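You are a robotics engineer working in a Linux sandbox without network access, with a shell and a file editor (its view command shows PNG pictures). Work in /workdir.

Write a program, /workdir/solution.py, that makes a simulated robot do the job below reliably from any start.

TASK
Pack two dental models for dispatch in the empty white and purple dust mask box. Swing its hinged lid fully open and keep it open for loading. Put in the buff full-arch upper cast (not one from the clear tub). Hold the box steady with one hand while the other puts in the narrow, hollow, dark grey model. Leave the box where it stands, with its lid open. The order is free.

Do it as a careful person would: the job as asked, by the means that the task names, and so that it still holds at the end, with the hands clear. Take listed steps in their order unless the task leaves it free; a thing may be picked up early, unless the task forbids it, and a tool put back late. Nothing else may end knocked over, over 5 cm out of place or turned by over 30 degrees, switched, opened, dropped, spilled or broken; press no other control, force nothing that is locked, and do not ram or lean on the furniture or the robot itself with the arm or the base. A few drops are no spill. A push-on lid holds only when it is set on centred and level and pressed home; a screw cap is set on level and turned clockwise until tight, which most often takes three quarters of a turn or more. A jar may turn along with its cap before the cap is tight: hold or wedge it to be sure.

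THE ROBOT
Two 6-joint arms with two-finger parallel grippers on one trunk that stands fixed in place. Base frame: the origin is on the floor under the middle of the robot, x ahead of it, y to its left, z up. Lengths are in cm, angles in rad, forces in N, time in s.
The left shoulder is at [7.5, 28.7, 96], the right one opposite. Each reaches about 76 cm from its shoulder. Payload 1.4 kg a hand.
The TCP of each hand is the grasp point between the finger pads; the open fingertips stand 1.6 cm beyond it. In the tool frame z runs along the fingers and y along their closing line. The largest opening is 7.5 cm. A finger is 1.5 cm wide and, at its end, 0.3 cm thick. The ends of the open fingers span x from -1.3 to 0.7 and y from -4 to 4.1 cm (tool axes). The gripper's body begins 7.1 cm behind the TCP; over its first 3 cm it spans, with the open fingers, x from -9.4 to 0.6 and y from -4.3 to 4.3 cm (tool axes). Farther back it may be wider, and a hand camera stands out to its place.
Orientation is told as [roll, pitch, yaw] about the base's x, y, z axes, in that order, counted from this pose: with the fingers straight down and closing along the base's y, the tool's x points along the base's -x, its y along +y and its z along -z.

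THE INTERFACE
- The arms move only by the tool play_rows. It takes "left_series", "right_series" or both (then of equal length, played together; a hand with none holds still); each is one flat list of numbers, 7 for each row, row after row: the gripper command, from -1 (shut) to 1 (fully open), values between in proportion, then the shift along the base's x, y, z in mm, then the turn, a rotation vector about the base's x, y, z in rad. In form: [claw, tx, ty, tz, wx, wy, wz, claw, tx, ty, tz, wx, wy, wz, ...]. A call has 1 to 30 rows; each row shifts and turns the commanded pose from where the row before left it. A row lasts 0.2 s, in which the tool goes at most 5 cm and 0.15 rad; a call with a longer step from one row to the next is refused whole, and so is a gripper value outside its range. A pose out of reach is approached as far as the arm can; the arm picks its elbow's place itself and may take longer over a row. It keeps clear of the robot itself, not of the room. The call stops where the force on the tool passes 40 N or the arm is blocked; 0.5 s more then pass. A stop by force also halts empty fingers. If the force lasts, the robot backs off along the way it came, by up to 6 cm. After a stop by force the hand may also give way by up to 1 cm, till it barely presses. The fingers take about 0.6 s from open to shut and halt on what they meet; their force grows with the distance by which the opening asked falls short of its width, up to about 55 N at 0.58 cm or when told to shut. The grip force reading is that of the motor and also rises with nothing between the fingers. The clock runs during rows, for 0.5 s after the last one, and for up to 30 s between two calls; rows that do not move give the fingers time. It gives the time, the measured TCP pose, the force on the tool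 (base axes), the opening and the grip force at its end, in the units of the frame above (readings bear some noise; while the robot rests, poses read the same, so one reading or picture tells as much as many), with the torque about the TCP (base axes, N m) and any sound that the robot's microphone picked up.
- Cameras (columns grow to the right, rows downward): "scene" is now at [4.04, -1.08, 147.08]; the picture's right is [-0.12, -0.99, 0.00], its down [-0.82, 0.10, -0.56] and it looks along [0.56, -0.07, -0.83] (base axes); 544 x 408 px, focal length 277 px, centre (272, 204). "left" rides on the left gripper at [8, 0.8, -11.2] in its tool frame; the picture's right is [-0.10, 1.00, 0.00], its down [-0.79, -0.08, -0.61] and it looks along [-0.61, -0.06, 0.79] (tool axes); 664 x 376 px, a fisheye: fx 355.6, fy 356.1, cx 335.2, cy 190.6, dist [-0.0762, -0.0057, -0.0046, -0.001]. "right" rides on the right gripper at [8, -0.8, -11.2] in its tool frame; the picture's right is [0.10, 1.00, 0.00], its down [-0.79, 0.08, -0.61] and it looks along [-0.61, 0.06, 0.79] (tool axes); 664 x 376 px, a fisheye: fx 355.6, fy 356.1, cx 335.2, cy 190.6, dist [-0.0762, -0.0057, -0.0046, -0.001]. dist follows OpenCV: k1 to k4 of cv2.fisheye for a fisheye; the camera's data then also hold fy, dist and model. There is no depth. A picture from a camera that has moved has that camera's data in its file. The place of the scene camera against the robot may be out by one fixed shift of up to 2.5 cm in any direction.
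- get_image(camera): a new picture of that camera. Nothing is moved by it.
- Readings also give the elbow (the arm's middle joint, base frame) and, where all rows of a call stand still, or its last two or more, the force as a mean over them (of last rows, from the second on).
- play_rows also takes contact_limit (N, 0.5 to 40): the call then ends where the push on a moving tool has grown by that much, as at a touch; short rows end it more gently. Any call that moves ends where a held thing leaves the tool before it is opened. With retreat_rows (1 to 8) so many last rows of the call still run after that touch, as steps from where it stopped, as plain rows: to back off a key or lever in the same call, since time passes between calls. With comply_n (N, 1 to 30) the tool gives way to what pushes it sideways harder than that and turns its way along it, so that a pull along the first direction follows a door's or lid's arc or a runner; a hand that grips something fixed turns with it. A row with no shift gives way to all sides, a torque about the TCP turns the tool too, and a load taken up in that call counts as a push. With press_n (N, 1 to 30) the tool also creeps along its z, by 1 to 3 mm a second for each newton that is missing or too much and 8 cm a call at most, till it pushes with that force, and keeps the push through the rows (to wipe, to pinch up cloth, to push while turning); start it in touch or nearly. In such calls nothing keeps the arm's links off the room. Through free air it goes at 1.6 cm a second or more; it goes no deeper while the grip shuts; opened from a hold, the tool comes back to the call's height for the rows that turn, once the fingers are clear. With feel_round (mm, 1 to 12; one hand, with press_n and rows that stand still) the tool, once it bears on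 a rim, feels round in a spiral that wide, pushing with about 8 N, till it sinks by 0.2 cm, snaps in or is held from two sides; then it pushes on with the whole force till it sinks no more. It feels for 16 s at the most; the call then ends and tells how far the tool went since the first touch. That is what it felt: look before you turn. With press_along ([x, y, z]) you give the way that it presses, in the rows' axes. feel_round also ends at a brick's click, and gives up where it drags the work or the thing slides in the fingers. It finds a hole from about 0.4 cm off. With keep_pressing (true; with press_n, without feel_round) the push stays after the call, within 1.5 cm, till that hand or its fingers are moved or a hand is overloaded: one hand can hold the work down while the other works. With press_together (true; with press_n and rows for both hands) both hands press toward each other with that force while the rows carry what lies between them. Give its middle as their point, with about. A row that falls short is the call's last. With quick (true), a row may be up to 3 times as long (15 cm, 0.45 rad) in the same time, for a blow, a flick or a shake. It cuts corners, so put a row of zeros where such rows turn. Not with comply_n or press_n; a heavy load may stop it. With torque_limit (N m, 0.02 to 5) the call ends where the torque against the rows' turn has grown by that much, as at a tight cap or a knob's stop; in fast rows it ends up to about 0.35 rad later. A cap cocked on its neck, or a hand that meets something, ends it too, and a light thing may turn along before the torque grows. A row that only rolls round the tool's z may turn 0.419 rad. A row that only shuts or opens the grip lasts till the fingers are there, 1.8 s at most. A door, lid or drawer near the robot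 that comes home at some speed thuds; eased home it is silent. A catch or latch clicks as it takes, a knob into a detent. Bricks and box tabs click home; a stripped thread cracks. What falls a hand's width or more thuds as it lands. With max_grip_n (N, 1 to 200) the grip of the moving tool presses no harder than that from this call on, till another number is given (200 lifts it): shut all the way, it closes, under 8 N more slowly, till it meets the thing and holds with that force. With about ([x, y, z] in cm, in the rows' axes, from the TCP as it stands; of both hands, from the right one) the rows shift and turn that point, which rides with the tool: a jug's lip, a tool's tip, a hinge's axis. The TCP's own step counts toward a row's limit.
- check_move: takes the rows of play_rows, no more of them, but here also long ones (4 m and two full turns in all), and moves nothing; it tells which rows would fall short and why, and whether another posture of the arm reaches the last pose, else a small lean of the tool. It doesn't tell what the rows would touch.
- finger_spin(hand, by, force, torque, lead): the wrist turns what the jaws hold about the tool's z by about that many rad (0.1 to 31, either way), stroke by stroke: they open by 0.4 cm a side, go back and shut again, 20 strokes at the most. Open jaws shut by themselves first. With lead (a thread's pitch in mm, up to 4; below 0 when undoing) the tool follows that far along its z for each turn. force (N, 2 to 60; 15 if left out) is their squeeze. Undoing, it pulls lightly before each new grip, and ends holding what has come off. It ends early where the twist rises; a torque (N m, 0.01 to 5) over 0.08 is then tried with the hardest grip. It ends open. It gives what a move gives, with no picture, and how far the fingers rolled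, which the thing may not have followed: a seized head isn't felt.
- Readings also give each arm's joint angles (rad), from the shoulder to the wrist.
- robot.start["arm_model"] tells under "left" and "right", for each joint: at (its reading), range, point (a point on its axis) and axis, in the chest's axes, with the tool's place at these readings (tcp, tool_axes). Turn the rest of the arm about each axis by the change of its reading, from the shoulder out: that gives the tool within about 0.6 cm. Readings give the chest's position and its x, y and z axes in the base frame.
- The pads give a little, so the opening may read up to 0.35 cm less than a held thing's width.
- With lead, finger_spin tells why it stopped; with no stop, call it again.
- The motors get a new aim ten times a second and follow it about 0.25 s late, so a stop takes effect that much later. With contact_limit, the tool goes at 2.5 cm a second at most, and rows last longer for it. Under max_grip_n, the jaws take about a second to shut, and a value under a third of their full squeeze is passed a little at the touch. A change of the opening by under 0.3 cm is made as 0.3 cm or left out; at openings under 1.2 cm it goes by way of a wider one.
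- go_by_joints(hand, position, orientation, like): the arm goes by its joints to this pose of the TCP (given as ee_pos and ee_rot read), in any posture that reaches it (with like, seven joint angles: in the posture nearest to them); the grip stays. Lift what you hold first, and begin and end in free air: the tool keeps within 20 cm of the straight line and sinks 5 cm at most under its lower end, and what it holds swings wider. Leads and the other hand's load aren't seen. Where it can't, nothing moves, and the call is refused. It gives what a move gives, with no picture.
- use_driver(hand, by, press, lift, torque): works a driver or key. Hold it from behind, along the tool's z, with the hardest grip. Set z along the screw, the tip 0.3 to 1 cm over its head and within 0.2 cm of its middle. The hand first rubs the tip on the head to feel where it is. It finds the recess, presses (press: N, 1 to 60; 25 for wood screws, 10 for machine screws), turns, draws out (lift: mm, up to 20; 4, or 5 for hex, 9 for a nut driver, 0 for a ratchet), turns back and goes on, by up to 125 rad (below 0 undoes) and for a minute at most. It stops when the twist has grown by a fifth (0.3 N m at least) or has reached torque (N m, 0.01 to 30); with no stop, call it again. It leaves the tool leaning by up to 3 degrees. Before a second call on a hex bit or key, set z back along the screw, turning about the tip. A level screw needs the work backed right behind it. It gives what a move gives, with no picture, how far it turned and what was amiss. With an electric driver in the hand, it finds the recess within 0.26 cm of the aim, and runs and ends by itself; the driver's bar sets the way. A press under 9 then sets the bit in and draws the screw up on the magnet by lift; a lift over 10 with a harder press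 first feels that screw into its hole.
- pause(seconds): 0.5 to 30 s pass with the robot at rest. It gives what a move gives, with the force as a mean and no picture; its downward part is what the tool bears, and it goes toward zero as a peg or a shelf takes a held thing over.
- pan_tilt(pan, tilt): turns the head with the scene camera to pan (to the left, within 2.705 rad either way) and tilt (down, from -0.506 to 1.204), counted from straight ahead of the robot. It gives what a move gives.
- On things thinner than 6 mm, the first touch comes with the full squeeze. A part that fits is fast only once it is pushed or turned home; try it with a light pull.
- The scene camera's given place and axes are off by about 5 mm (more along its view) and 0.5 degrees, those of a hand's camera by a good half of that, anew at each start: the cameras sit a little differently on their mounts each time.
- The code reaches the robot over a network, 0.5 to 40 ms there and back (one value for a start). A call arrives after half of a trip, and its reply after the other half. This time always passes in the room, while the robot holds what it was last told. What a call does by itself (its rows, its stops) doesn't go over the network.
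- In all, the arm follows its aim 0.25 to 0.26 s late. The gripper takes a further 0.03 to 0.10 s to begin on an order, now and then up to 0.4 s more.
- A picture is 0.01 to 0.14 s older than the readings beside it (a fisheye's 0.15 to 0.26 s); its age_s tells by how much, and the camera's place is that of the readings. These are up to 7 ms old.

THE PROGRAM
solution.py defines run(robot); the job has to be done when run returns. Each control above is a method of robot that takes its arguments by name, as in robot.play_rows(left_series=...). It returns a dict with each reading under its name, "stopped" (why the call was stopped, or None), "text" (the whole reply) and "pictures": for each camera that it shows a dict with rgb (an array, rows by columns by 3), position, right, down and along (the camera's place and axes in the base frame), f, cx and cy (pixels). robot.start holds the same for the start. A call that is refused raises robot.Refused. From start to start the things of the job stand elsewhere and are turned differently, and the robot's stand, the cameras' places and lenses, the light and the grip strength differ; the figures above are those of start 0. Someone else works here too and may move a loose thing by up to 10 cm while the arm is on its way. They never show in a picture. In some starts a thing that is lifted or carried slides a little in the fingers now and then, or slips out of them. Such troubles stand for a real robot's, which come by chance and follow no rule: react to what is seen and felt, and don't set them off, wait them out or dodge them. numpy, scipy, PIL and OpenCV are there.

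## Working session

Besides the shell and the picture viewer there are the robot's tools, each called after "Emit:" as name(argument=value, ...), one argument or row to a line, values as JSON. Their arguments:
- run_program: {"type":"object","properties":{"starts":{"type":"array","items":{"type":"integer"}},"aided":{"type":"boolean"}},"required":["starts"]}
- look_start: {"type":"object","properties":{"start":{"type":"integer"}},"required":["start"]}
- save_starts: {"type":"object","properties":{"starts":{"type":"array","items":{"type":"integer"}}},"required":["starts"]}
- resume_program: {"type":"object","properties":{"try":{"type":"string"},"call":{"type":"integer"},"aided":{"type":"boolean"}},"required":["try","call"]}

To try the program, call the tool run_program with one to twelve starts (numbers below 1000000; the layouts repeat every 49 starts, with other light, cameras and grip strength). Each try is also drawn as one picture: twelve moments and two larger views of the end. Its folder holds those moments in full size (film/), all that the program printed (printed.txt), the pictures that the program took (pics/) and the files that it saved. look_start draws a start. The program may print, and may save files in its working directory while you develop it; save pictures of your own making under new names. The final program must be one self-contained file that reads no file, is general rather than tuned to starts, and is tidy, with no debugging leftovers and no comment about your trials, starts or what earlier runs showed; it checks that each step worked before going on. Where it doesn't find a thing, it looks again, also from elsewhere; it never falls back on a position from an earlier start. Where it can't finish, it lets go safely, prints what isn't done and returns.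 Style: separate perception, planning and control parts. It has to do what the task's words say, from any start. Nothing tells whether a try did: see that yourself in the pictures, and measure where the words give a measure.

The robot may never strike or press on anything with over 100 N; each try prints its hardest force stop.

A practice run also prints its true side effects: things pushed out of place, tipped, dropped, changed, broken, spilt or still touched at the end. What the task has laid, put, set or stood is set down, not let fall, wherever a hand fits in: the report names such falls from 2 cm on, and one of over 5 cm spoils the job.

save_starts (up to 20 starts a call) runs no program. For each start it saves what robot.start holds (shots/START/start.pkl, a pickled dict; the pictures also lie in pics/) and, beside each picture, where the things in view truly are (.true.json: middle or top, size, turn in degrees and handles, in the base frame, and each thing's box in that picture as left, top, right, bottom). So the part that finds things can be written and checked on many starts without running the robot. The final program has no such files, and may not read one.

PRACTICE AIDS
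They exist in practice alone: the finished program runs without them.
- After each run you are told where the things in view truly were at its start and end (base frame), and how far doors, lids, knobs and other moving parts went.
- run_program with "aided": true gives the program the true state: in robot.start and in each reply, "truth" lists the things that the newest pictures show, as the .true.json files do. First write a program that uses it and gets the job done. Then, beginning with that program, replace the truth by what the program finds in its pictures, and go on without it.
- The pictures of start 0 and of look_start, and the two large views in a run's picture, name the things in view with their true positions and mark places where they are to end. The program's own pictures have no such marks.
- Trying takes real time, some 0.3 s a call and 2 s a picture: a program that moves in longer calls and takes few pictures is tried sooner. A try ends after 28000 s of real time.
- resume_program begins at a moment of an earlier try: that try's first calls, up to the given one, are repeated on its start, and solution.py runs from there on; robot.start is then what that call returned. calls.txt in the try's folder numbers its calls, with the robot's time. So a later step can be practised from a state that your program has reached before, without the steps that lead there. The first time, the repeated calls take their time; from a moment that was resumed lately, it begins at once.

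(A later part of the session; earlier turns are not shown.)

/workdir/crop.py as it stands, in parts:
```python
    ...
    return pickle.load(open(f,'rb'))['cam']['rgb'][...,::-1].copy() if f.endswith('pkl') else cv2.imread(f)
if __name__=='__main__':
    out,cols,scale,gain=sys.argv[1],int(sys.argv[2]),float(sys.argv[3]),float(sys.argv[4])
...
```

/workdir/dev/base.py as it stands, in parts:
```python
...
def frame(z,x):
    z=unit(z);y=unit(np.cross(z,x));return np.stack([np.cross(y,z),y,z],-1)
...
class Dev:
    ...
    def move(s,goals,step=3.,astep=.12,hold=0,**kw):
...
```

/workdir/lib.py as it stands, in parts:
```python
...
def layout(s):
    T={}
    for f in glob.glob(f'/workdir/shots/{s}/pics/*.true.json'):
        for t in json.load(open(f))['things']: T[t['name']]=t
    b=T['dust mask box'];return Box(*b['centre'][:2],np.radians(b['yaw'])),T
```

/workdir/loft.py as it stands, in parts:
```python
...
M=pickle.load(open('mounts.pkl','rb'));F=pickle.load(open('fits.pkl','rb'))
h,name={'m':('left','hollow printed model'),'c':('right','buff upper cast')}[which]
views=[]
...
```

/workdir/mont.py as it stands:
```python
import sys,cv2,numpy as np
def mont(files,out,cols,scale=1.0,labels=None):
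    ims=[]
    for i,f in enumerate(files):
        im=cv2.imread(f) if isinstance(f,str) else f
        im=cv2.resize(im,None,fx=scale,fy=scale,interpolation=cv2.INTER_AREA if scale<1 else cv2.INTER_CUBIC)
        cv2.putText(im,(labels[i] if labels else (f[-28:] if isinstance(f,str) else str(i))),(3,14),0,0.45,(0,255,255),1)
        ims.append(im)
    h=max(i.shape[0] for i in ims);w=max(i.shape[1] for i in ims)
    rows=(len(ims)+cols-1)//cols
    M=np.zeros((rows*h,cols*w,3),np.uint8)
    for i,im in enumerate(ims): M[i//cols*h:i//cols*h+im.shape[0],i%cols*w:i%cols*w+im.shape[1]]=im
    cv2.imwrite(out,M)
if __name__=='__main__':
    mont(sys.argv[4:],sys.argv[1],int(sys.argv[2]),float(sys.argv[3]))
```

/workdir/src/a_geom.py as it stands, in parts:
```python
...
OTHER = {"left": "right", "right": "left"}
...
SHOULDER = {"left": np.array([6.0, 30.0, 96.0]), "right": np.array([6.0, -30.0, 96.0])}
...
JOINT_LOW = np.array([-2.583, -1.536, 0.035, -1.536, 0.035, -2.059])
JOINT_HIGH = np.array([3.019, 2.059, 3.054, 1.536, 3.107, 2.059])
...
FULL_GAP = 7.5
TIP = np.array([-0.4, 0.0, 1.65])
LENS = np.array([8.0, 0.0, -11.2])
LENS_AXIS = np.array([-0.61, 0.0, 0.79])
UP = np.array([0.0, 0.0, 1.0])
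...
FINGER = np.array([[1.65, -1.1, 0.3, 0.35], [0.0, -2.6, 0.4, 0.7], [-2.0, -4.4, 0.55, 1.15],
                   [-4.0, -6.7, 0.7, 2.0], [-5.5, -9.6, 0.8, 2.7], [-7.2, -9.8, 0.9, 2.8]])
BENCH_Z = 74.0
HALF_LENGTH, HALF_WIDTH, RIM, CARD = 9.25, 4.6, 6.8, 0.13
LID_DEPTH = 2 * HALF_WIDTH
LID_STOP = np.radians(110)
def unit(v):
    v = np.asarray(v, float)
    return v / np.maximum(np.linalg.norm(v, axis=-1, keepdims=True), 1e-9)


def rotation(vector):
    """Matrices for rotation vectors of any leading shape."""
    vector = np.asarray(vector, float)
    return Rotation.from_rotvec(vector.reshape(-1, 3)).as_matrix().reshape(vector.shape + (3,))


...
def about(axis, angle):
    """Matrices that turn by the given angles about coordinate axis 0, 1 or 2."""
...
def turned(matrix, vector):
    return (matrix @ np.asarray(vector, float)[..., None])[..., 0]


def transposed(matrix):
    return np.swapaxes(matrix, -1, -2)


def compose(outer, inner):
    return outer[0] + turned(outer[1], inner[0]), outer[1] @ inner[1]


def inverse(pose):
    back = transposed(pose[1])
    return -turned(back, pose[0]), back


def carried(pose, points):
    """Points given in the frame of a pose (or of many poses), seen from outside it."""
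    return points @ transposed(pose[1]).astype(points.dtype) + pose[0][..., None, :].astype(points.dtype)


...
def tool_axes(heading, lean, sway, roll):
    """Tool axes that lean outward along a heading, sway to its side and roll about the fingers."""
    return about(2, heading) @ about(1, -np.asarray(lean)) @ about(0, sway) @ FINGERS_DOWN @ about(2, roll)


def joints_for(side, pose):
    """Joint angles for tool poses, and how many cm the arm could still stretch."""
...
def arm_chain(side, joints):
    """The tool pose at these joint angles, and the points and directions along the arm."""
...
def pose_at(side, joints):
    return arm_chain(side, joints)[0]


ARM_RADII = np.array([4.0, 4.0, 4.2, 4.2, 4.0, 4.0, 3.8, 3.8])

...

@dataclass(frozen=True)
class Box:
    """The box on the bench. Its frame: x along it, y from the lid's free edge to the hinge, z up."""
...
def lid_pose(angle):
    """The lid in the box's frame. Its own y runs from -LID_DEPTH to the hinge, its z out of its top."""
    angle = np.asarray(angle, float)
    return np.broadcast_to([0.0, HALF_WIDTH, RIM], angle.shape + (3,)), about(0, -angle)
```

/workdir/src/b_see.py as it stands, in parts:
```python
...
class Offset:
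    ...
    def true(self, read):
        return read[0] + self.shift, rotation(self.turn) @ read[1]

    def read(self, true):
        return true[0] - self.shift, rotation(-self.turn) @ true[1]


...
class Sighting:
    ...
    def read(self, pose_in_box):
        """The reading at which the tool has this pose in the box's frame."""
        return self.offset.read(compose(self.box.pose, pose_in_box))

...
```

```bash
cd /workdir; python - <<'E'
s=open('src/a_geom.py').read()
a=s.index("ARM_RADII = ");b=s.index("@dataclass(frozen=True)\nclass Box")
new='''ARM_RADII = np.array([4.2, 4.2, 4.4, 4.4, 4.2, 4.2, 4.0, 4.0])


def arm_balls(link):
    """Centres of the balls (of ARM_RADII) that cover the wrist motors and the forearm."""
    wrist, knuckle, elbow = link["wrist"], link["knuckle"], link["elbow"]
    return np.stack([wrist + 4 * link["back"], wrist + 7.5 * link["back"],
                     knuckle + 3.5 * link["across"], knuckle - 3.5 * link["across"],
                     (wrist + knuckle) / 2 + 2 * link["back"]]
                    + [knuckle + share * (elbow - knuckle) for share in (0.25, 0.5, 0.75)], -2)


def finger_section(z):
    return [np.interp(-z, -FINGER[:, 0], FINGER[:, k]) for k in (1, 2, 3)]


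def outline(low, high, z, spacing):
    """Points round a rectangle in a plane of constant z, corners included."""
    xs, ys = (np.linspace(a, b, int(np.ceil((b - a) / spacing)) + 1) for a, b in zip(low, high))
    return [(x, y, z) for x in xs for y in ys if x in xs[[0, -1]] or y in ys[[0, -1]]]


@dataclass(frozen=True)
class Cloud:
    """Balls in the frame of a tool or thing; those of no radius are points on its surface."""
    centres: np.ndarray
    radii: np.ndarray

    @staticmethod
    def of(balls):
        balls = np.array(balls, np.float32)
        return Cloud(balls[:, :3], balls[:, 3])

    def part(self, keep):
        return Cloud(self.centres[keep], self.radii[keep])

    def joined(self, points):
        return Cloud(np.vstack([self.centres, np.float32(points)]), np.pad(self.radii, (0, len(points))))


@lru_cache(maxsize=None)
def hand_cloud(gap, spacing=0.9):
    """The hand's surface, padded more the farther it lies from the fingertips."""
    points = []
    for z in np.linspace(FINGER[0, 0], FINGER[-2, 0], int(7.2 / spacing) + 1):
        low, high, thick = finger_section(z)
        step = spacing * (1.0 if z > -2 else 1.5)
        if gap < 0.5:
            points += outline((low, -thick - gap / 2), (high, thick + gap / 2), z, step)
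        else:
            finger = outline((low, gap / 2), (high, gap / 2 + thick), z, step)
            points += finger + [(x, -y, z) for x, y, z in finger]
    for z in (-7.2, -9.4):
        points += outline((-9.5, -4.4), (0.7, 4.4), z, 1.7 * spacing)
    balls = [(*point, 0.04 * max(-point[2], 0)) for point in points]
    balls += [(x, 0, -8.6, 1.8) for x in (-7.5, -4.4, -1.3)] + [(-8, 0, -10.5, 2.6)]
    balls += [(-4.4, 0, z, 3.8) for z in (-11, -13.5, -16, -18.5)]
    balls += [(x, 0, -13, 1.4) for x in np.arange(-1, 7, 1.5)]
    balls += [(8.3, y, -12.5, 2.3) for y in (-0.8, 0.8)]
    return Cloud.of(balls)


@lru_cache(maxsize=None)
def hand_bulk(gap):
    """A few large balls that cover the hand."""
    finger = [(-0.8, 0.6, 1.3), (-1.7, -1.8, 2.3), (-1.4, -4.6, 2.5), (-5, -4.8, 2.8)]
    return Cloud.of([(x, sign * (gap / 2 + 0.3), z, radius) for x, z, radius in finger for sign in (-1, 1)]
                    + [(x, y, -8, 3.1) for x in (-7.4, -1.6) for y in (-2.2, 2.2)]
                    + [(-4.4, 0, -12.5, 3.6), (-4.4, 0, -17, 3.6), (2.5, 0, -13, 1.8), (5.5, 0, -13, 1.8),
                       (8.3, 0, -12.5, 2.7)])


def coordinates(pose, points):
    """The x, y and z of points carried by many poses, each as an array of poses by points."""
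    position, axes = pose
    moved = (np.float32(axes).reshape(-1, 3) @ np.float32(points).T).reshape(len(position), 3, -1)
    moved += np.float32(position)[..., None]
    return moved[:, 0], moved[:, 1], moved[:, 2]


def corner_distance(*beyond):
    """Signed distance to a solid, from how far a point lies beyond each of its perpendicular faces."""
    return np.sqrt(sum(np.maximum(part, 0) ** 2 for part in beyond)) + np.minimum(np.maximum.reduce(beyond), 0)


class Field:
    """Signed distances to a solid, kept on a grid that leaves room all round it."""

    def __init__(self, solid, corner, step):
        outside, inside = (ndimage.distance_transform_edt(part) for part in (~solid, solid))
        self.values = np.float32(step * np.where(solid, 0.5 - inside, outside - 0.5))
        self.corner, self.step = corner, step

    def __call__(self, *point):
        cells = (np.clip((value - float(low)) / self.step + 0.5, 0, count - 1).astype(np.intp)
                 for value, low, count in zip(point, self.corner, self.values.shape))
        return self.values[tuple(cells)]


class Shape:
    """A dental model as outlines stacked on one another, with the pairs of places where it can be gripped.

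    Its frame lies in its middle, with z up as it usually stands.
    """
    MIDDLE = 1.3

    def __init__(self, name, levels, outlines, grips, gap):
        self.name, self.gap = name, gap
        outlines = np.array(outlines, float)
        heights = np.broadcast_to(np.array(levels)[:, None, None], outlines.shape[:2] + (1,))
        self.corners = np.concatenate([outlines, heights - self.MIDDLE], -1)
        halves = (self.corners + np.roll(self.corners, 1, axis=1)) / 2
        self.skin = np.concatenate([self.corners, halves]).reshape(-1, 3)
        self.grips = np.array(grips, float) - [0, 0, self.MIDDLE]
        self.field = self._field()
        self.rests = self._rests()

    def _field(self, step=0.2, reach=7.0):
        count = int(2 * reach / step) + 1
        solid = np.zeros((count,) * 3, np.uint8)
        levels = self.corners[:, 0, 2]
        for layer, z in zip(solid, np.linspace(-reach, reach, count)):
            if levels[0] - step / 2 <= z <= levels[-1] + step / 2:
                ring = np.apply_along_axis(lambda values: np.interp(z, levels, values), 0, self.corners[..., :2])
                cv2.fillPoly(layer, [np.round((ring + reach) / step).astype(np.int32)], 1)
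        return Field(solid.T > 0, [-reach] * 3, step)

    def _rests(self):
        """The ways it can lie on a level top, as poses over that top; the usual one comes first."""
        faces = ConvexHull(self.skin).equations
        downs = []
        for face in faces[np.argsort(-faces[:, 3])]:
            if (-face[3] * faces[:, :3] @ face[:3] + faces[:, 3]).max() < 0.03:
                if all(face[:3] @ down < 0.9 for down in downs + [-UP]):
                    downs.append(face[:3])
        turns = [Rotation.align_vectors([-UP], [down])[0].as_matrix() for down in [-UP] + downs]
        return [(-UP * (self.skin @ turn[2]).min(), turn) for turn in turns]


CAST = Shape("buff cast", (0, 1.5, 2.7), [
    [(-1.0, 2.9), (0.7, 2.4), (1.7, 1.6), (2.6, 0.1), (3.0, -1.8), (2.75, -3.0), (2.2, -2.8),
     (1.4, -1.6), (0.2, -1.7), (-1.0, -2.4), (-1.8, -2.1), (-2.8, -0.8), (-2.6, 0.6), (-2.0, 1.8)],
    [(-0.6, 2.2), (0.7, 2.1), (1.7, 1.55), (2.5, 0.2), (3.1, -1.4), (3.0, -2.85), (2.2, -2.9),
     (1.5, -1.7), (0.1, -1.4), (-1.1, -2.0), (-2.0, -1.9), (-2.6, -1.3), (-2.3, 0.2), (-1.6, 1.6)],
    [(-0.4, 1.5), (0.4, 1.2), (1.4, 0.7), (2.15, 0.0), (2.7, -1.6), (3.1, -2.9), (2.65, -3.0),
     (2.2, -1.1), (0.4, 0.0), (-1.2, -1.1), (-1.8, -1.5), (-2.0, -1.4), (-1.6, 0.1), (-1.0, 1.2)]],
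    grips=[[(-2.7, -0.9, 1.6), (2.5, 0.3, 1.6)], [(-2.3, -1.55, 1.6), (2.1, 1.0, 1.6)],
           [(-1.8, -2.1, 1.6), (1.6, 1.65, 1.6)], [(-1.2, -2.35, 1.6), (0.6, 2.35, 1.6)],
           [(0.0, 0.6, 0.0), (0.0, 0.6, 2.7)]], gap=FULL_GAP)

MODEL = Shape("dark model", (0, 1.2, 2.85), [
    [(-0.55, 3.35), (1.05, 3.25), (0.9, 1.4), (0.85, 0.6), (0.9, -0.45),
     (1.4, -3.2), (0.1, -3.5), (-1.0, -1.3), (-1.4, 0.6), (-1.1, 2.5)],
    [(-1.0, 3.7), (1.35, 3.6), (1.1, 1.9), (1.0, 0.9), (1.2, -0.4),
     (1.8, -3.1), (0.0, -3.3), (-1.2, -1.2), (-1.5, 0.6), (-1.3, 2.6)],
    [(0.1, 4.0), (1.6, 3.2), (0.8, 2.05), (0.95, 0.6), (1.4, -0.6),
     (2.1, -2.6), (0.8, -3.1), (0.1, -1.7), (-0.6, 0.3), (-0.9, 2.7)]],
    grips=[[(-1.45, 0.4, 1.9), (1.05, 0.7, 1.9)], [(0.0, 0.5, 0.0), (0.0, 0.5, 2.85)]], gap=5.0)


'''
s=s[:a]+new+s[b:]
s+='''

def walls_distance(x, y, z):
    """Distance to the box's walls, in the box's frame."""
    ring = corner_distance(np.abs(x) - (HALF_LENGTH - CARD / 2), np.abs(y) - (HALF_WIDTH - CARD / 2))
    return corner_distance(np.abs(ring) - CARD / 2, z - RIM)


def lid_distance(x, y, z):
    """Distance to the lid, in the lid's frame."""
    return corner_distance(np.abs(x) - HALF_LENGTH, np.abs(y + HALF_WIDTH) - HALF_WIDTH, np.abs(z - CARD / 2) - CARD / 2)
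'''
open('src/a_geom.py','w').write(s)
E
cat > src/c_plan.py <<'E'

# =====================================================================================
# Planning: poses and paths are found by search; a cost of 1 is the edge of what is sound
# =====================================================================================

AXES_LOW, AXES_HIGH = [-0.5, -1.2, -2.0], [1.6, 1.2, 2.0]
PAD_SPOT = np.array([-0.7, 0.0, 0.6])
PINCH_GAP = 2.8
SOUND = 2.5

# The top edges of the box: outward normal, distance from the middle, half length.
EDGES = {"front": (np.array([0.0, -1, 0]), HALF_WIDTH, HALF_LENGTH), "hinge": (np.array([0.0, 1, 0]), HALF_WIDTH, HALF_LENGTH),
         "head": (np.array([1.0, 0, 0]), HALF_LENGTH, HALF_WIDTH), "foot": (np.array([-1.0, 0, 0]), HALF_LENGTH, HALF_WIDTH)}

# The long edges of the shut fingers: where each begins at the tip, and its direction.
TIP_CORNERS, _BEHIND = (np.array([(x, sign * thick, z) for x in (low, high) for sign in (-1, 1)])
                        for z, low, high, thick in FINGER[[0, 2]])
FINGER_LINES = unit(_BEHIND - TIP_CORNERS)


def shortfall(value, wanted, least):
    """0 where a value is as wanted, 1 where it is just bearable, and rising steeply beyond."""
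    share = np.maximum((wanted - value) / (wanted - least), 0)
    return np.minimum(share, 1) ** 2 + 12 * np.maximum(share - 1, 0)


def angle_between(a, b):
    return np.arccos(np.clip((unit(a) * unit(b)).sum(-1), -1, 1))


def shifted(pose, step):
    return pose[0] + step, pose[1]


def stacked(poses):
    return np.concatenate([pose[0] for pose in poses]), np.concatenate([pose[1] for pose in poses])


def first(pose):
    return pose[0][0], pose[1][0]


def repeated(pose, count=1):
    return np.broadcast_to(pose[0], (count, 3)), np.broadcast_to(pose[1], (count, 3, 3))


class Search:
    """Differential evolution. The trial maps rows of parameters to their costs and what they stand for."""

    def __init__(self, trial, low, high, rng, size=64, seeds=()):
        self.trial, self.low, self.high, self.rng = trial, np.array(low, float), np.array(high, float), rng
        rows = np.vstack([rng.uniform(low, high, (6 * size, len(low))), *seeds])
        costs = np.concatenate([trial(part)[0] for part in np.array_split(rows, 6)])
        best = np.argsort(costs)[:size]
        self.rows, self.costs = rows[best], costs[best]

    @property
    def cost(self):
        return float(self.costs.min())

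    def advance(self, rounds, enough=0.0):
        rng, size = self.rng, len(self.rows)
        for _ in range(rounds):
            if self.cost < enough:
                break
            leaders = self.rows[np.argsort(self.costs)[rng.integers(0, size // 6, size)]]
            one, two = self.rows[rng.integers(0, size, (2, size))]
            rows = self.rows + rng.uniform(0.3, 0.9, (size, 1)) * (leaders - self.rows + one - two)
            rows = np.where(rng.random(rows.shape) < rng.uniform(0.5, 1.0, (size, 1)), rows, self.rows)
            rows = (self.rows + np.clip(2 * rows - self.rows, 2 * self.low - self.rows, 2 * self.high - self.rows)) / 2
            costs = self.trial(rows)[0]
            better = costs < self.costs
            self.rows[better], self.costs[better] = rows[better], costs[better]
        return self

    def result(self):
        return self.trial(self.rows[[np.argmin(self.costs)]])[1](self.cost)


def best_of(searches, rounds):
    """Run the searches side by side, drop the worse half again and again, and give the winner's result."""
    while True:
        searches = sorted((search.advance(rounds) for search in searches), key=lambda search: search.cost)
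        if len(searches) == 1:
            return searches[0].result()
        searches = searches[:len(searches) // 2]


@dataclass(frozen=True)
class Room:
    """What the planner knows: the box, each hand's offset, loose things, other clutter and resting arms."""
    box: Box
    offsets: dict
    things: dict
    clutter: Field = None
    arms: dict = None

    def without(self, shape):
        return replace(self, things={other: pose for other, pose in self.things.items() if other is not shape})

    def axes(self, side, target, angles):
        """Tool axes for lean, sway and roll as seen from the shoulder toward a target."""
        away = target - SHOULDER[side]
        return tool_axes(np.arctan2(away[..., 1], away[..., 0]), *angles.T)

    def posture(self, side, pose):
        """The joint angles for true poses, and what their nearness to the arm's limits costs."""
        joints, spare = joints_for(side, self.offsets[side].read(pose))
        room = np.minimum(joints - JOINT_LOW, JOINT_HIGH - joints).min(-1)
        return joints, shortfall(spare, 1.5, 0.25) + shortfall(room, 0.2, 0.05)

    def bulk(self, side, joints, gap):
        """Large balls round an arm and its hand."""
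        pose, link = arm_chain(side, joints)
        hand = hand_bulk(gap)
        return (np.concatenate([carried(self.offsets[side].true(pose), hand.centres), arm_balls(link)], -2),
                np.concatenate([hand.radii, ARM_RADII]))

    def distances(self, locate, lid):
        """The distances of points to each obstacle; locate gives their coordinates in any frame."""
        point = locate((np.zeros(3), np.eye(3)))
        found = {"bench": point[2] - BENCH_Z, "walls": walls_distance(*locate(self.box.pose)),
                 "lid": lid_distance(*locate(compose(self.box.pose, lid_pose(lid))))}
        if self.clutter:
            found["clutter"] = self.clutter(*point)
        found.update((shape, shape.field(*locate(pose))) for shape, pose in self.things.items())
        return found

    def gaps(self, pose, cloud, lid=None):
        """The gaps between the balls of a cloud, at many poses, and each obstacle."""
        found = self.distances(lambda frame: coordinates(compose(inverse(frame), pose), cloud.centres),
                               self.box.lid if lid is None else lid)
        return {name: distance - cloud.radii for name, distance in found.items()}

    def arm_gap(self, side, joints, gap, lid=None):
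        """The least gap from the forearm to the room, and from the arm to the other arm, less its margin."""
        balls = arm_balls(arm_chain(side, joints)[1])
        found = self.distances(lambda frame: np.moveaxis(carried(inverse(frame), balls), -1, 0),
                               self.box.lid if lid is None else lid)
        least = np.min([(distance - ARM_RADII).min(1) for distance in found.values()], 0)
        if self.arms:
            other = self.bulk(OTHER[side], *self.arms[OTHER[side]])
            least = np.minimum(least, apart(self.bulk(side, joints, gap), other) - 1.0)
        return least

    def cost(self, side, pose, gap, wanted=1.0, least=0.4, cloud=None, lid=None, touch=None):
        """What poses cost for reach and closeness. touch maps an obstacle to the tool z beyond which it may be met."""
        cloud = cloud or hand_cloud(gap)
        joints, cost = self.posture(side, pose)
        gaps = self.gaps(pose, cloud, lid)
        for name, z in (touch or {}).items():
            gaps[name] = gaps[name] + 9 * (cloud.centres[:, 2] > z)
        gaps["bench"] += np.where(cloud.centres[:, 2] > 0, 0.4, 0).astype(np.float32)
        return cost + crowding(gaps, wanted, least) + shortfall(self.arm_gap(side, joints, gap, lid), wanted + 0.7, least)


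def crowding(gaps, wanted, least):
    near = np.minimum.reduce(list(gaps.values()))
    return shortfall(near.min(1), wanted, least) + 0.2 * np.maximum(least - near, 0).sum(1)


def apart(one, other):
    """The least gap between two sets of balls."""
    a, b = np.float32(one[0]), np.float32(other[0])
    squares = (a * a).sum(-1)[..., :, None] + (b * b).sum(-1)[..., None, :] - 2 * a @ transposed(b)
    return (np.sqrt(np.maximum(squares, 0)) - np.float32(one[1][:, None] + other[1])).min((-1, -2))


def over_poses(costs, count):
    """Join the costs of several poses of each of count candidates."""
    costs = costs.reshape(-1, count)
    return costs.max(0) + 0.3 * costs.mean(0)


# ---------------------------------------------------------------- free motion

def plan_path(room, side, start, goal, gap, rng, load=None):
    """Joint angles along a clear way between two postures, and its cost."""
    cloud = hand_cloud(gap, 1.5)
    cloud = cloud if load is None else cloud.joined(load)

    def clearance(joints):
        pose = room.offsets[side].true(pose_at(side, joints))
        near = np.minimum.reduce(list(room.gaps(pose, cloud).values()))
        return np.minimum(near.min(1), room.arm_gap(side, joints, gap)), pose[0]

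    end_gaps, ends = clearance(np.array([start, goal]))

    def judge(joints):
        gaps, places = clearance(joints.reshape(-1, 6))
        wanted = (end_gaps - 0.15 + 0.35 * np.linalg.norm(places[:, None] - ends, axis=-1)).min(1).clip(0, 2.5)
        cost = shortfall(gaps - wanted, 0, -0.1 - 0.4 * wanted) + shortfall(places[:, 0], 17, 12)
        cost += shortfall(joints_for(side, pose_at(side, joints.reshape(-1, 6)))[1], 0.25, 0.1)
        cost += shortfall(joints.reshape(-1, 6)[:, 2], 0.4, 0.3)
        travel = np.linalg.norm(np.diff(places.reshape(joints.shape[:2] + (3,)), axis=1), axis=-1)
        return over_poses(cost.reshape(len(joints), -1).T, len(joints)), travel.sum(1)

    def through(knots, count):
        shares = ((np.arange(count) + 1) / count)[:, None]
        legs = knots[:, :-1, None] + shares * np.diff(knots, axis=1)[:, :, None]
        return legs.reshape(len(knots), -1, 6)

    def trial(rows, count):
        vias = np.clip(np.array([start, goal]) + rows.reshape(-1, 2, 6), JOINT_LOW + 0.04, JOINT_HIGH - 0.04)
        knots = np.concatenate([np.broadcast_to(start, (len(rows), 1, 6)), vias, np.broadcast_to(goal, (len(rows), 1, 6))], 1)
        cost, travel = judge(through(knots, count))
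        return cost + 0.004 * travel + 0.1 * np.abs(np.diff(knots, axis=1)).sum((1, 2)), lambda _: knots[0]

    best = judge(through(np.array([[start, goal]]), 60))[0][0], np.array([start, goal])
    for count, scale in ((8, 0.25), (14, 0.5), (20, 0.9)):
        if best[0] < 0.3:
            break
        search = Search(lambda rows: trial(rows, count), [-scale] * 12, [scale] * 12, rng, 36,
                        [rng.normal(size=(40, 12)) * scale / 4])
        knots = search.advance(40).result()
        best = min(best, (judge(through(knots[None], 40))[0][0], knots), key=lambda pair: pair[0])
    return best[1], best[0]


def plan_look(room, side, target, distance, gap, rng, toward=None, load=None):
    """A true pose from which the hand's camera sees a target above the fingers, and its cost."""
    cloud = hand_cloud(gap, 1.5)
    cloud = cloud if load is None else cloud.joined(load)

    def trial(rows):
        axes = room.axes(side, target, rows[:, :3])
        sight = unit(LENS_AXIS + np.stack([rows[:, 3], rows[:, 4], 0.2 + 0 * rows[:, 3]], 1))
        pose = target - turned(axes, LENS + sight * distance * rows[:, 5:]), axes
        line = turned(axes, sight)
        cost = room.cost(side, pose, gap, 3.5, 1.5, cloud) + shortfall(-line[:, 2], 0.75, 0.3)
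        cost += (rows[:, 5] - 1) ** 2 * 4 + (rows[:, 3] - 0.25) ** 2 * 2 + rows[:, 4] ** 2
        cost += 0.05 * (rows[:, 1:3] ** 2).sum(1) if toward is None else 0.3 * ((axes - toward) ** 2).sum((1, 2))
        return cost, lambda total: (first(pose), total)

    return Search(trial, AXES_LOW + [0, -0.3, 0.85], AXES_HIGH + [0.5, 0.3, 1.6], rng, 40).advance(30).result()


# ---------------------------------------------------------------- the lid

def edge_point(name, along):
    """Points on a top edge of the box; along runs with the box's x or y."""
    normal, distance, _ = EDGES[name]
    return normal * distance + np.abs(normal[[1, 0, 2]]) * along[:, None] + UP * (RIM + CARD)


def lean_on_edge(point, normal, axes, depth):
    """Lay the shut fingers across a level edge with their tip some depth below it, on the normal's side.

    Gives the pose, how far the touching face leans from upright over the edge, and the cost of a poor overlap.
    """
    corners, lines = TIP_CORNERS @ transposed(axes), FINGER_LINES @ transposed(axes)
    below = (depth + turned(axes, TIP)[:, 2])[:, None] - corners[..., 2]
    runs = below / np.maximum(lines[..., 2], 0.1)
    crossings = corners + runs[..., None] * lines
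    pick = np.arange(len(axes)), np.argmin(crossings @ normal, 1)
    slope = np.arctan2(-lines[pick] @ normal, lines[pick][:, 2])
    cost = shortfall(below[pick], 1.2, 0.6) + shortfall(runs[pick], 1.6, 0.9) + shortfall(runs[pick], 2.8, 4.0)
    return (point - crossings[pick], axes), slope, cost


@dataclass(frozen=True)
class Contact:
    """Shut fingers on an edge of the box (box frame): their pose, the place they touch, and how they press and let go."""
    pose: tuple
    point: np.ndarray
    press: np.ndarray
    away: np.ndarray

    def following(self, angle):
        """The pose that keeps the touched place of the lid once the lid has opened by an angle."""
        on_lid = self.point - lid_pose(0.0)[0]
        return shifted(self.pose, turned(lid_pose(angle)[1], on_lid) - on_lid)


@dataclass(frozen=True)
class Crack:
    contacts: dict
    angle: float
    cost: float


def plan_crack(room, rng):
    """Both hands squeeze the top of the shut box between them and lift the lid by friction."""
    room = replace(room, arms=None)
    to_box = inverse(room.box.pose)

    def trial(rows, edges):
        angle = rows[:, 0]
        own = dict(zip(SIDES, (rows[:, 1:7], rows[:, 7:])))
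        points = {side: edge_point(edges[side], own[side][:, 0] * (EDGES[edges[side]][2] - 0.7)) for side in SIDES}
        cost, contacts, bulks = shortfall(angle, 0.7, 0.3) * 0.5, {}, []
        for side in SIDES:
            _, depth, down = own[side][:, :3].T
            normal, point = EDGES[edges[side]][0], points[side]
            axes = to_box[1] @ room.axes(side, carried(room.box.pose, point), own[side][:, 3:])
            pose, slope, overlap = lean_on_edge(point, normal, axes, depth)
            away = normal * np.cos(slope)[:, None] + UP * np.sin(slope)[:, None]
            press = unit(points[OTHER[side]] - point)
            cost = cost + overlap + shortfall((EDGES[edges[side]][2] - 0.7) * (1 - np.abs(own[side][:, 0])), 1.0, 0.1)
            if edges[side] == "hinge":
                press = unit(press - UP * down[:, None])
                cost += shortfall(slope, 0.2, 0.0) + shortfall(angle_between(press, -away), 0.3, 0.65) + 0.3 * down ** 2
            else:
                cost += shortfall(slope, 0.27, 0.1) + shortfall(angle_between(press + 0.1 * UP, -away), 0.42, 0.75)
                cost += shortfall(HALF_WIDTH - point[:, 1], 6.5, 3.0)
            contacts[side] = Contact(pose, point, press, away)
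            lids = np.concatenate([0 * angle, angle / 2, angle])
            poses = compose(room.box.pose, stacked([shifted(contacts[side].following(share * angle), press * 0.2)
                                                    for share in (0, 0.5, 1)]))
            cost += over_poses(room.cost(side, poses, 0.0, 0.9, 0.3, hand_cloud(0.0, 1.3), lids,
                                         {"walls": -3.5, "lid": -3.5}), len(rows))
            bulks.append(room.bulk(side, room.posture(side, poses)[0], 0.0))
        cost += over_poses(shortfall(apart(*bulks), 3.5, 1.5), len(rows))
        return cost, lambda total: Crack({side: Contact(first(c.pose), c.point[0], c.press[0], c.away[0])
                                          for side, c in contacts.items()}, float(angle[0]), total)

    pairs = [("front", "hinge"), ("head", "foot"), ("head", "hinge"), ("foot", "hinge")]
    low, high = [0.35] + 2 * ([-1, 0.6, 0] + AXES_LOW), [0.8] + 2 * ([1, 3, 1.6] + AXES_HIGH)
    return best_of([Search(lambda rows, edges=dict(zip(SIDES, pair[::order])): trial(rows, edges), low, high, rng)
                    for pair in pairs for order in (1, -1)], 45)


@dataclass(frozen=True)
class Stroke:
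    """A fingertip's way under the lid (box frame), with the poses at which it comes in and leaves."""
    side: str
    entry: tuple
    poses: list
    leave: tuple
    angle: float
    cost: float


def under_lid(axes, spot, angle):
    """Shut fingers whose tip lies over a spot of the lid and that just touch its underside.

    Gives the pose in the box's frame, and how far the fingers would wedge against the lid's edges.
    """
    lid = lid_pose(angle)
    axes = transposed(lid[1]) @ axes
    place = np.pad(spot, ((0, 0), (0, 1))) - turned(axes, TIP)
    fingers = hand_cloud(0.0, 0.5)
    x, y, z = coordinates((place, axes), fingers.centres[fingers.centres[:, 2] > -3.6])
    beyond = np.maximum(np.maximum(np.abs(x) - HALF_LENGTH, -y - LID_DEPTH), 0)
    top = (z - 2.5 * beyond).max(1)
    wedge = (z - 0.6 * beyond).max(1) - top
    return compose(lid, (place - UP * top[:, None], axes)), wedge


def plan_stroke(room, rng):
    """One fingertip swings the lid as far toward its stop as it can."""
    room = replace(room, arms=None)
    begin, full = room.box.lid, LID_STOP + 0.06

    def way(rows, side, count):
        shares = np.linspace(0, 1, count)[:, None]
        angles = begin + shares * (rows[:, 0] - begin)
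        values = (rows[:, 1:6] + shares[..., None] * (rows[:, 6:11] - rows[:, 1:6])).reshape(-1, 5)
        axes = about(2, -room.box.yaw) @ room.axes(side, room.box.middle, values[:, 2:])
        return *under_lid(axes, values[:, :2], angles.ravel()), angles.ravel(), values[:, :2]

    def trial(rows, side):
        count = len(rows)
        poses, wedge, angles, spots = way(rows, side, 5)
        inset = np.minimum(HALF_LENGTH - np.abs(spots[:, 0]), spots[:, 1] + LID_DEPTH)
        cost = shortfall(wedge, 0.05, 1.2) + shortfall(inset, 1.9, 0.9) + shortfall(-spots[:, 1], 6.5, 3.5)
        cost += 0.002 * spots[:, 0] ** 2
        cost += room.cost(side, compose(room.box.pose, poses), 0.0, 1.0, 0.4, hand_cloud(0.0, 1.3), angles, {"lid": -3.6})
        ends = np.r_[:count, 4 * count:5 * count]
        clear = poses[0][ends] - 1.2 * lid_pose(angles[ends])[1][..., 2], poses[1][ends]
        cost = over_poses(cost, count) + 1.5 * (full - rows[:, 0]) + 0.3 * (rows[:, 0] < full - 0.04)
        cost += over_poses(room.cost(side, compose(room.box.pose, clear), 0.0, 0.7, 0.3, hand_cloud(0.0, 1.3), angles[ends]), count)
        cost += 0.1 * ((rows[:, 6:11] - rows[:, 1:6]) ** 2 * [0.3, 0.3, 1, 1, 1]).sum(1)

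        def result(total):
            steps = way(rows, side, 3 + int((rows[0, 0] - begin) / 0.07))[0]
            return Stroke(side, (clear[0][0], clear[1][0]), list(zip(*steps)), (clear[0][1], clear[1][1]), rows[0, 0], total)

        return cost, result

    low = [min(begin + 0.35, full - 0.01)] + 2 * ([-8.5, -8.5] + AXES_LOW)
    high = [full] + 2 * ([8.5, -3.5] + AXES_HIGH)
    steady = rng.uniform(low, high, (400, 11))
    steady[:, 6:] = steady[:, 1:6]
    return best_of([Search(lambda rows, side=side: trial(rows, side), low, high, rng, seeds=[half])
                    for side in SIDES for half in (steady[:200], steady[200:])], 40)


# ---------------------------------------------------------------- the models

@dataclass(frozen=True)
class Move:
    """A pose at which the fingers shut or open, and the straight way out from it."""
    pose: tuple
    out: np.ndarray


@dataclass(frozen=True)
class Transfer:
    """A pick in the thing's frame, the thing's pose in the tool's frame, and a place in the box's frame."""
    pick: Move
    held: tuple
    width: float
    place: Move
    fall: float
    cost: float


def way_out(axes, upright):
    """A direction between straight back and straight up that runs along the pads."""
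    direction = UP * upright[:, None] - axes[..., 2] * (1 - upright[:, None])
    return unit(direction - axes[..., 1] * (direction * axes[..., 1]).sum(-1, keepdims=True))


PICK_LOW, PICK_HIGH = AXES_LOW + [-1.0, -1.0, 0], AXES_HIGH + [1.0, 0.8, 1]
PLACE_LOW, PLACE_HIGH = AXES_LOW + [-7.0, -2.0, 0.1, 0], AXES_HIGH + [7.0, 2.0, 4.0, 1]


def picking(room, side, shape, rows):
    """Grasps of a thing: their cost, the move, the thing's pose in the hand once gripped, and its width there."""
    thing = room.things[shape]
    axes = room.axes(side, thing[0], rows[:, :3])
    ends = carried(thing, shape.grips)
    spans = ends[:, 1] - ends[:, 0]
    alike = axes[..., 1] @ unit(spans).T
    index = np.argmax(np.abs(alike), 1)
    span = spans[index] * np.sign(alike[np.arange(len(rows)), index])[:, None]
    middle = ends[index].mean(1)
    spot = PAD_SPOT + np.stack([rows[:, 3], 0 * rows[:, 3], rows[:, 4]], 1)
    pose = middle - turned(axes, spot), axes
    x, _, z = np.moveaxis(carried(inverse(pose), ends[index]), -1, 0)
    low, high, _ = finger_section(z)
    cost = shortfall(np.min([FINGER[0, 0] - z, x - low, high - x], axis=(0, 2)), 0.8, 0.1)
    swing = np.cross(unit(span), axes[..., 1])
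    cost += shortfall(angle_between(span, axes[..., 1]), 0.03, 0.45)
    turn = rotation(swing)
    held = compose(inverse(pose), (middle + turned(turn, thing[0] - middle), turn @ thing[1]))
    out = way_out(axes, rows[:, 5])
    poses = stacked([shifted(pose, out * step) for step in (0, 2.0, 4.5)])
    cost += over_poses(room.cost(side, poses, shape.gap, 0.85, 0.4, hand_cloud(shape.gap, 1.2)), len(rows))
    return cost + shortfall(out[:, 2], 0.8, 0.4), Move(pose, out), held, np.linalg.norm(span, axis=1)


def placing(room, side, shape, held, gap, rows):
    """Ways to set a held thing down in the box: their cost, the move, and how far the thing then settles."""
    room = room.without(shape)
    centre = carried(room.box.pose, np.pad(rows[:, 3:5], ((0, 0), (0, 1))))
    axes = room.axes(side, centre, rows[:, :3])
    turn = axes @ held[1]
    centre[:, 2] += CARD + rows[:, 5] - (turn[:, 2] @ shape.skin.T).min(1)
    pose = centre - turned(axes, held[0]), axes
    out = way_out(axes, rows[:, 6])
    steps = (0, 2.0, 4.5, 8.0)
    cost = over_poses(room.cost(side, stacked([shifted(pose, out * step) for step in steps]), gap, 1.0, 0.4,
                                hand_cloud(gap, 1.1)), len(rows))
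    gaps = room.gaps(stacked([(centre + out * step, turn) for step in steps]), Cloud(shape.skin, np.zeros(1, np.float32)))
    gaps.pop("bench")
    cost += over_poses(crowding(gaps, 1.0, 0.35), len(rows))
    fall = centre[:, 2] - BENCH_Z - CARD - Shape.MIDDLE
    cost += 0.15 * fall + 1.5 * shortfall(fall, 1.2, 3.8) + 0.4 * np.clip(fall - 1.2, 0, 3) + 0.2 * (1 - turn[:, 2, 2])
    return cost + shortfall(out[:, 2], 0.7, 0.4), Move(pose, out), fall


def release_gap(width):
    return min(round(2 * (width + 0.9)) / 2, FULL_GAP)


def in_frame(frame, move):
    """The first of many moves, seen from a frame."""
    back = inverse(frame)
    return Move(compose(back, first(move.pose)), back[1] @ move.out[0])


def plan_transfer(room, side, shape, rng, spot=None):
    """A grasp of a thing together with its place in the box, near a spot along the box where one is wished."""
    gap = release_gap(np.linalg.norm(np.diff(shape.grips[0], axis=0)))

    def trial(rows):
        pick_cost, pick, held, width = picking(room, side, shape, rows[:, :6])
        place_cost, place, fall = placing(room, side, shape, held, gap, rows[:, 6:])
        cost = pick_cost + place_cost + (0 if spot is None else 0.12 * np.abs(rows[:, 9] - spot))
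        return cost, lambda total: Transfer(in_frame(room.things[shape], pick), first(held), float(width[0]),
                                            in_frame(room.box.pose, place), float(fall[0]), total)

    searches = []
    for low, high in ((-2.0, 0.0), (0.0, 2.0)):
        bounds = (PICK_LOW[:2] + [low] + PICK_LOW[3:], PICK_HIGH[:2] + [high] + PICK_HIGH[3:])
        grasps = Search(lambda rows: picking(room, side, shape, rows), *bounds, rng).advance(10).rows
        for _ in range(2):
            seeds = np.hstack([grasps.repeat(4, 0), rng.uniform(PLACE_LOW, PLACE_HIGH, (4 * len(grasps), 7))])
            searches.append(Search(trial, PICK_LOW + PLACE_LOW, PICK_HIGH + PLACE_HIGH, rng, 48, [seeds]))
    return best_of(searches, 50)


def plan_place(room, side, shape, transfer, rng, spot=None):
    """A fresh place in the box for a thing that is already held."""
    def trial(rows):
        cost, place, fall = placing(room, side, shape, repeated(transfer.held, len(rows)), release_gap(transfer.width), rows)
        cost = cost + (0 if spot is None else 0.12 * np.abs(rows[:, 3] - spot))
        return cost, lambda total: replace(transfer, place=in_frame(room.box.pose, place), fall=float(fall[0]), cost=total)

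    return best_of([Search(trial, PLACE_LOW, PLACE_HIGH, rng, 48) for _ in range(4)], 30)


# ---------------------------------------------------------------- steadying the box

@dataclass(frozen=True)
class Hold:
    """A pinch of a wall, or with no gap a press on its rim (box frame)."""
    move: Move
    gap: float
    cost: float


def plan_holds(room, side, rng):
    """The best pinch and the best press on each free wall, best first, well away from the other arm."""
    room = replace(room, arms=None)
    toward_other = unit((SHOULDER[OTHER[side]] - SHOULDER[side]) * [1, 1, 0])

    def judged(name, rows, pose, gap, cost, touch):
        pose = compose(room.box.pose, pose)
        out = way_out(pose[1], rows[:, -1]) if gap else np.broadcast_to(UP, pose[0].shape)
        poses = stacked([shifted(pose, out * step) for step in (0, 2.0, 4.0)])
        cost = cost + over_poses(room.cost(side, poses, gap, 0.9, 0.4, hand_cloud(gap, 1.1), touch=touch), len(rows))
        cost += shortfall(EDGES[name][2] * (1 - np.abs(rows[:, 0])), 2.0, 0.8)
        intrusion = (carried(pose, hand_bulk(gap).centres) - room.box.middle) @ toward_other
        cost += 0.05 * np.maximum(intrusion.max(1) + 9, 0)
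        return cost, lambda total: Hold(in_frame(room.box.pose, Move(pose, out)), gap, total)

    def pinch(rows, name):
        point = edge_point(name, rows[:, 0] * EDGES[name][2]) - UP * rows[:, 1:2] - EDGES[name][0] * CARD / 2
        axes = about(2, -room.box.yaw) @ room.axes(side, carried(room.box.pose, point), rows[:, 2:5])
        askew = np.arccos(np.abs(axes[..., 1] @ EDGES[name][0]).clip(0, 1))
        cost = shortfall(askew, 0.0, 0.13) + shortfall(rows[:, 1], 1.0, 0.3)
        return judged(name, rows, (point - turned(axes, PAD_SPOT), axes), PINCH_GAP, cost, None)

    def press(rows, name, sign):
        point = edge_point(name, rows[:, 0] * EDGES[name][2]) - UP * CARD
        axes = about(2, -room.box.yaw) @ room.axes(side, carried(room.box.pose, point), rows[:, 2:5])
        pose, slope, cost = lean_on_edge(point, sign * EDGES[name][0], axes, rows[:, 1])
        return judged(name, rows, pose, 0.0, cost + shortfall(slope, 1.0, 0.75) + 1.5, {"walls": -3.5})

    holds = []
    for name in ("front", "head", "foot"):
        trials = [lambda rows: pinch(rows, name), lambda rows: press(rows, name, 1), lambda rows: press(rows, name, -1)]
        holds += [Search(trial, [-1, 0.3] + AXES_LOW + [0], [1, 2.0] + AXES_HIGH + [1], rng, 40).advance(60).result()
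                  for trial in trials]
    return sorted(holds, key=lambda hold: hold.cost)
E
cat > t_plan.py <<'E'
from lib import *
from multiprocessing import Pool
def room_of(s,lid=0):
    b,T=layout(s);P=lambda n:(np.array([*T[n]['centre'][:2],74+1.3]),about(2,np.radians(T[n]['yaw'])))
    return Room(replace(b,lid=lid),{h:NO_OFFSET for h in SIDES},{CAST:P('buff upper cast'),MODEL:P('hollow printed model')})
def edge(c): 
    p=c.point;return 'F' if p[1]<-4.59 else 'B' if p[1]>4.59 else 'E'
def one(a):
    what,s=a;rng=np.random.default_rng(s);t=time.time();r=room_of(s)
    if what=='crack':
        c=plan_crack(r,rng);o=f'{c.cost:.2f} ang {np.degrees(c.angle):.0f} '+' '.join(f'{edge(k)}{k.point[:2].round(0)} b{np.degrees(np.arcsin(k.away[2])):.0f} d{-k.press[2]:.1f}' for k in c.contacts.values())
    if what=='swing':
        a=.55;o=''
        for _ in range(3):
            c=plan_stroke(room_of(s,a),rng);a=c.angle;o+=f'{c.side[0]} {c.cost:.2f} ->{np.degrees(a):.0f} | '
            if a>LID_STOP: break
    if what=='cast':
        r=room_of(s,LID_STOP);c=plan_transfer(r,'right',CAST,rng);o=f'{c.cost:.2f} fall {c.fall:.1f} at {compose(c.place.pose,c.held)[0].round(1)}'
    if what=='model':
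        r=room_of(s,LID_STOP).without(CAST);c=plan_transfer(r,'left',MODEL,rng);o=f'{c.cost:.2f} fall {c.fall:.1f} at {compose(c.place.pose,c.held)[0].round(1)}'
    if what=='hold':
        r=room_of(s,LID_STOP).without(CAST);o=' '.join(f"{'pinch' if h.gap else 'press'} {h.cost:.1f}" for h in plan_holds(r,'right',rng)[:3])
    return f'{s:2d} {o} {time.time()-t:.0f}s'
if __name__=='__main__':
    S=[int(x) for x in sys.argv[2:]] or range(40)
    R=Pool(2).map(one,[(sys.argv[1],s) for s in S],1);w=max(map(len,R))
    k=1 if w>75 else 2 if w>45 else 3
    for i in range(0,len(R),k): print('  '.join(x.ljust(w) for x in R[i:i+k]))
E
export OMP_NUM_THREADS=1 OPENBLAS_NUM_THREADS=1; python -c "
from lib import *
print([len(s.rests) for s in (CAST,MODEL)],[[round(r[0][2],1) for r in s.rests] for s in (CAST,MODEL)],[len(hand_cloud(*a).radii) for a in ((0.,1.3),(7.5,1.2),(5.,1.5),(6.,1.1))])"; time python t_plan.py crack
```

```text
[8, 7] [[np.float64(1.3), np.float64(1.4), np.float64(1.8), np.float64(2.0), np.float64(2.0), np.float64(2.3), np.float64(2.4), np.float64(2.8)], [np.float64(1.3), np.float64(1.2), np.float64(1.4), np.float64(1.6), np.float64(1.6), np.float64(3.3), np.float64(3.5)]] [122, 208, 140, 220]
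 0 0.00 ang 41 F[ 7. -5.] b17 d-0.0 B[6. 5.] b12 d-0.0 4s     1 0.00 ang 41 E[-9. -2.] b17 d-0.0 E[ 9. -2.] b16 d-0.0 4s
 2 0.11 ang 31 B[-7.  5.] b13 d0.0 F[-4. -5.] b14 d-0.0 4s    3 0.00 ang 40 F[ 7. -5.] b17 d-0.0 B[7. 5.] b12 d-0.0 5s  
 4 0.00 ang 42 E[-9. -3.] b18 d-0.0 E[ 9. -2.] b16 d-0.0 5s   5 0.00 ang 43 B[-5.  5.] b14 d-0.0 F[-5. -5.] b17 d-0.0 5s
 6 0.00 ang 40 E[ 9. -2.] b17 d-0.0 E[-9. -2.] b17 d-0.0 5s   7 0.00 ang 40 F[ 4. -5.] b16 d-0.0 B[4. 5.] b15 d-0.0 5s  
 8 0.00 ang 41 E[ 9. -2.] b16 d-0.0 E[-9. -3.] b17 d-0.0 5s   9 0.00 ang 41 B[-3.  5.] b14 d-0.0 F[-2. -5.] b16 d-0.0 5s
10 0.00 ang 43 E[ 9. -2.] b18 d-0.0 E[-9. -3.] b16 d-0.0 5s  11 0.00 ang 40 E[ 9. -2.] b16 d-0.0 E[-9. -2.] b16 d-0.0 5s
12 0.00 ang 42 B[-7.  5.] b14 d-0.0 F[-7. -5.] b18 d-0.0 5s  13 0.00 ang 42 F[ 6. -5.] b17 d-0.0 B[6. 5.] b15 d-0.0 5s  
14 0.00 ang 41 E[-9. -2.] b17 d-0.0 E[ 9. -2.] b18 d-0.0 5s  15 0.00 ang 40 E[ 9. -2.] b18 d-0.0 E[-9. -2.] b16 d-0.0 5s
16 0.00 ang 42 B[-4.  5.] b14 d-0.0 F[-4. -5.] b17 d-0.0 5s  17 0.00 ang 41 B[-4.  5.] b13 d-0.0 F[-6. -5.] b16 d-0.0 5s
18 0.00 ang 44 E[-9. -2.] b17 d-0.0 E[ 9. -2.] b16 d-0.0 5s  19 0.00 ang 42 E[ 9. -2.] b17 d-0.0 E[-9. -2.] b17 d-0.0 5s
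20 0.00 ang 42 E[-9. -2.] b16 d-0.0 E[ 9. -2.] b17 d-0.0 5s  21 0.00 ang 45 E[-9. -3.] b18 d-0.0 E[ 9. -3.] b17 d-0.0 5s
22 0.00 ang 42 F[ 4. -5.] b16 d-0.0 B[6. 5.] b12 d-0.0 5s    23 0.00 ang 41 E[-9. -2.] b17 d-0.0 E[ 9. -2.] b18 d-0.0 5s
24 0.00 ang 42 B[-7.  5.] b16 d-0.0 F[-7. -5.] b18 d-0.0 5s  25 0.00 ang 42 B[-2.  5.] b16 d-0.0 F[-2. -5.] b17 d-0.0 5s
26 0.00 ang 40 F[ 4. -5.] b16 d-0.0 B[4. 5.] b12 d-0.0 5s    27 0.00 ang 41 F[ 4. -5.] b16 d-0.0 B[3. 5.] b16 d-0.0 5s  
28 0.00 ang 42 E[-9. -2.] b18 d-0.0 E[ 9. -2.] b17 d-0.0 5s  29 0.00 ang 41 E[-9. -3.] b17 d-0.0 E[ 9. -3.] b16 d-0.0 5s
30 0.00 ang 41 E[-9. -3.] b17 d-0.0 E[ 9. -3.] b18 d-0.0 5s  31 0.00 ang 44 E[-9. -2.] b18 d-0.0 E[ 9. -2.] b17 d-0.0 5s
32 0.00 ang 41 F[-2. -5.] b17 d-0.0 B[-1.  5.] b13 d-0.0 5s  33 0.07 ang 35 E[-9. -3.] b18 d-0.0 E[ 9. -3.] b21 d-0.0 5s
34 0.06 ang 41 B[-4.  5.] b11 d0.0 F[-5. -5.] b16 d-0.0 5s   35 0.00 ang 42 E[-9. -2.] b16 d-0.0 E[ 9. -2.] b18 d-0.0 5s
36 0.00 ang 40 E[ 9. -2.] b17 d-0.0 E[-9. -2.] b16 d-0.0 5s  37 0.00 ang 40 F[-2. -5.] b17 d-0.0 B[-2.  5.] b15 d-0.0 5s
38 0.00 ang 40 B[-7.  5.] b12 d-0.0 F[-6. -5.] b16 d-0.0 5s  39 0.00 ang 43 E[-9. -2.] b18 d-0.0 E[ 9. -2.] b18 d-0.0 5s
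real	1m37.831s
user	3m8.218s
sys	0m0.125s
```

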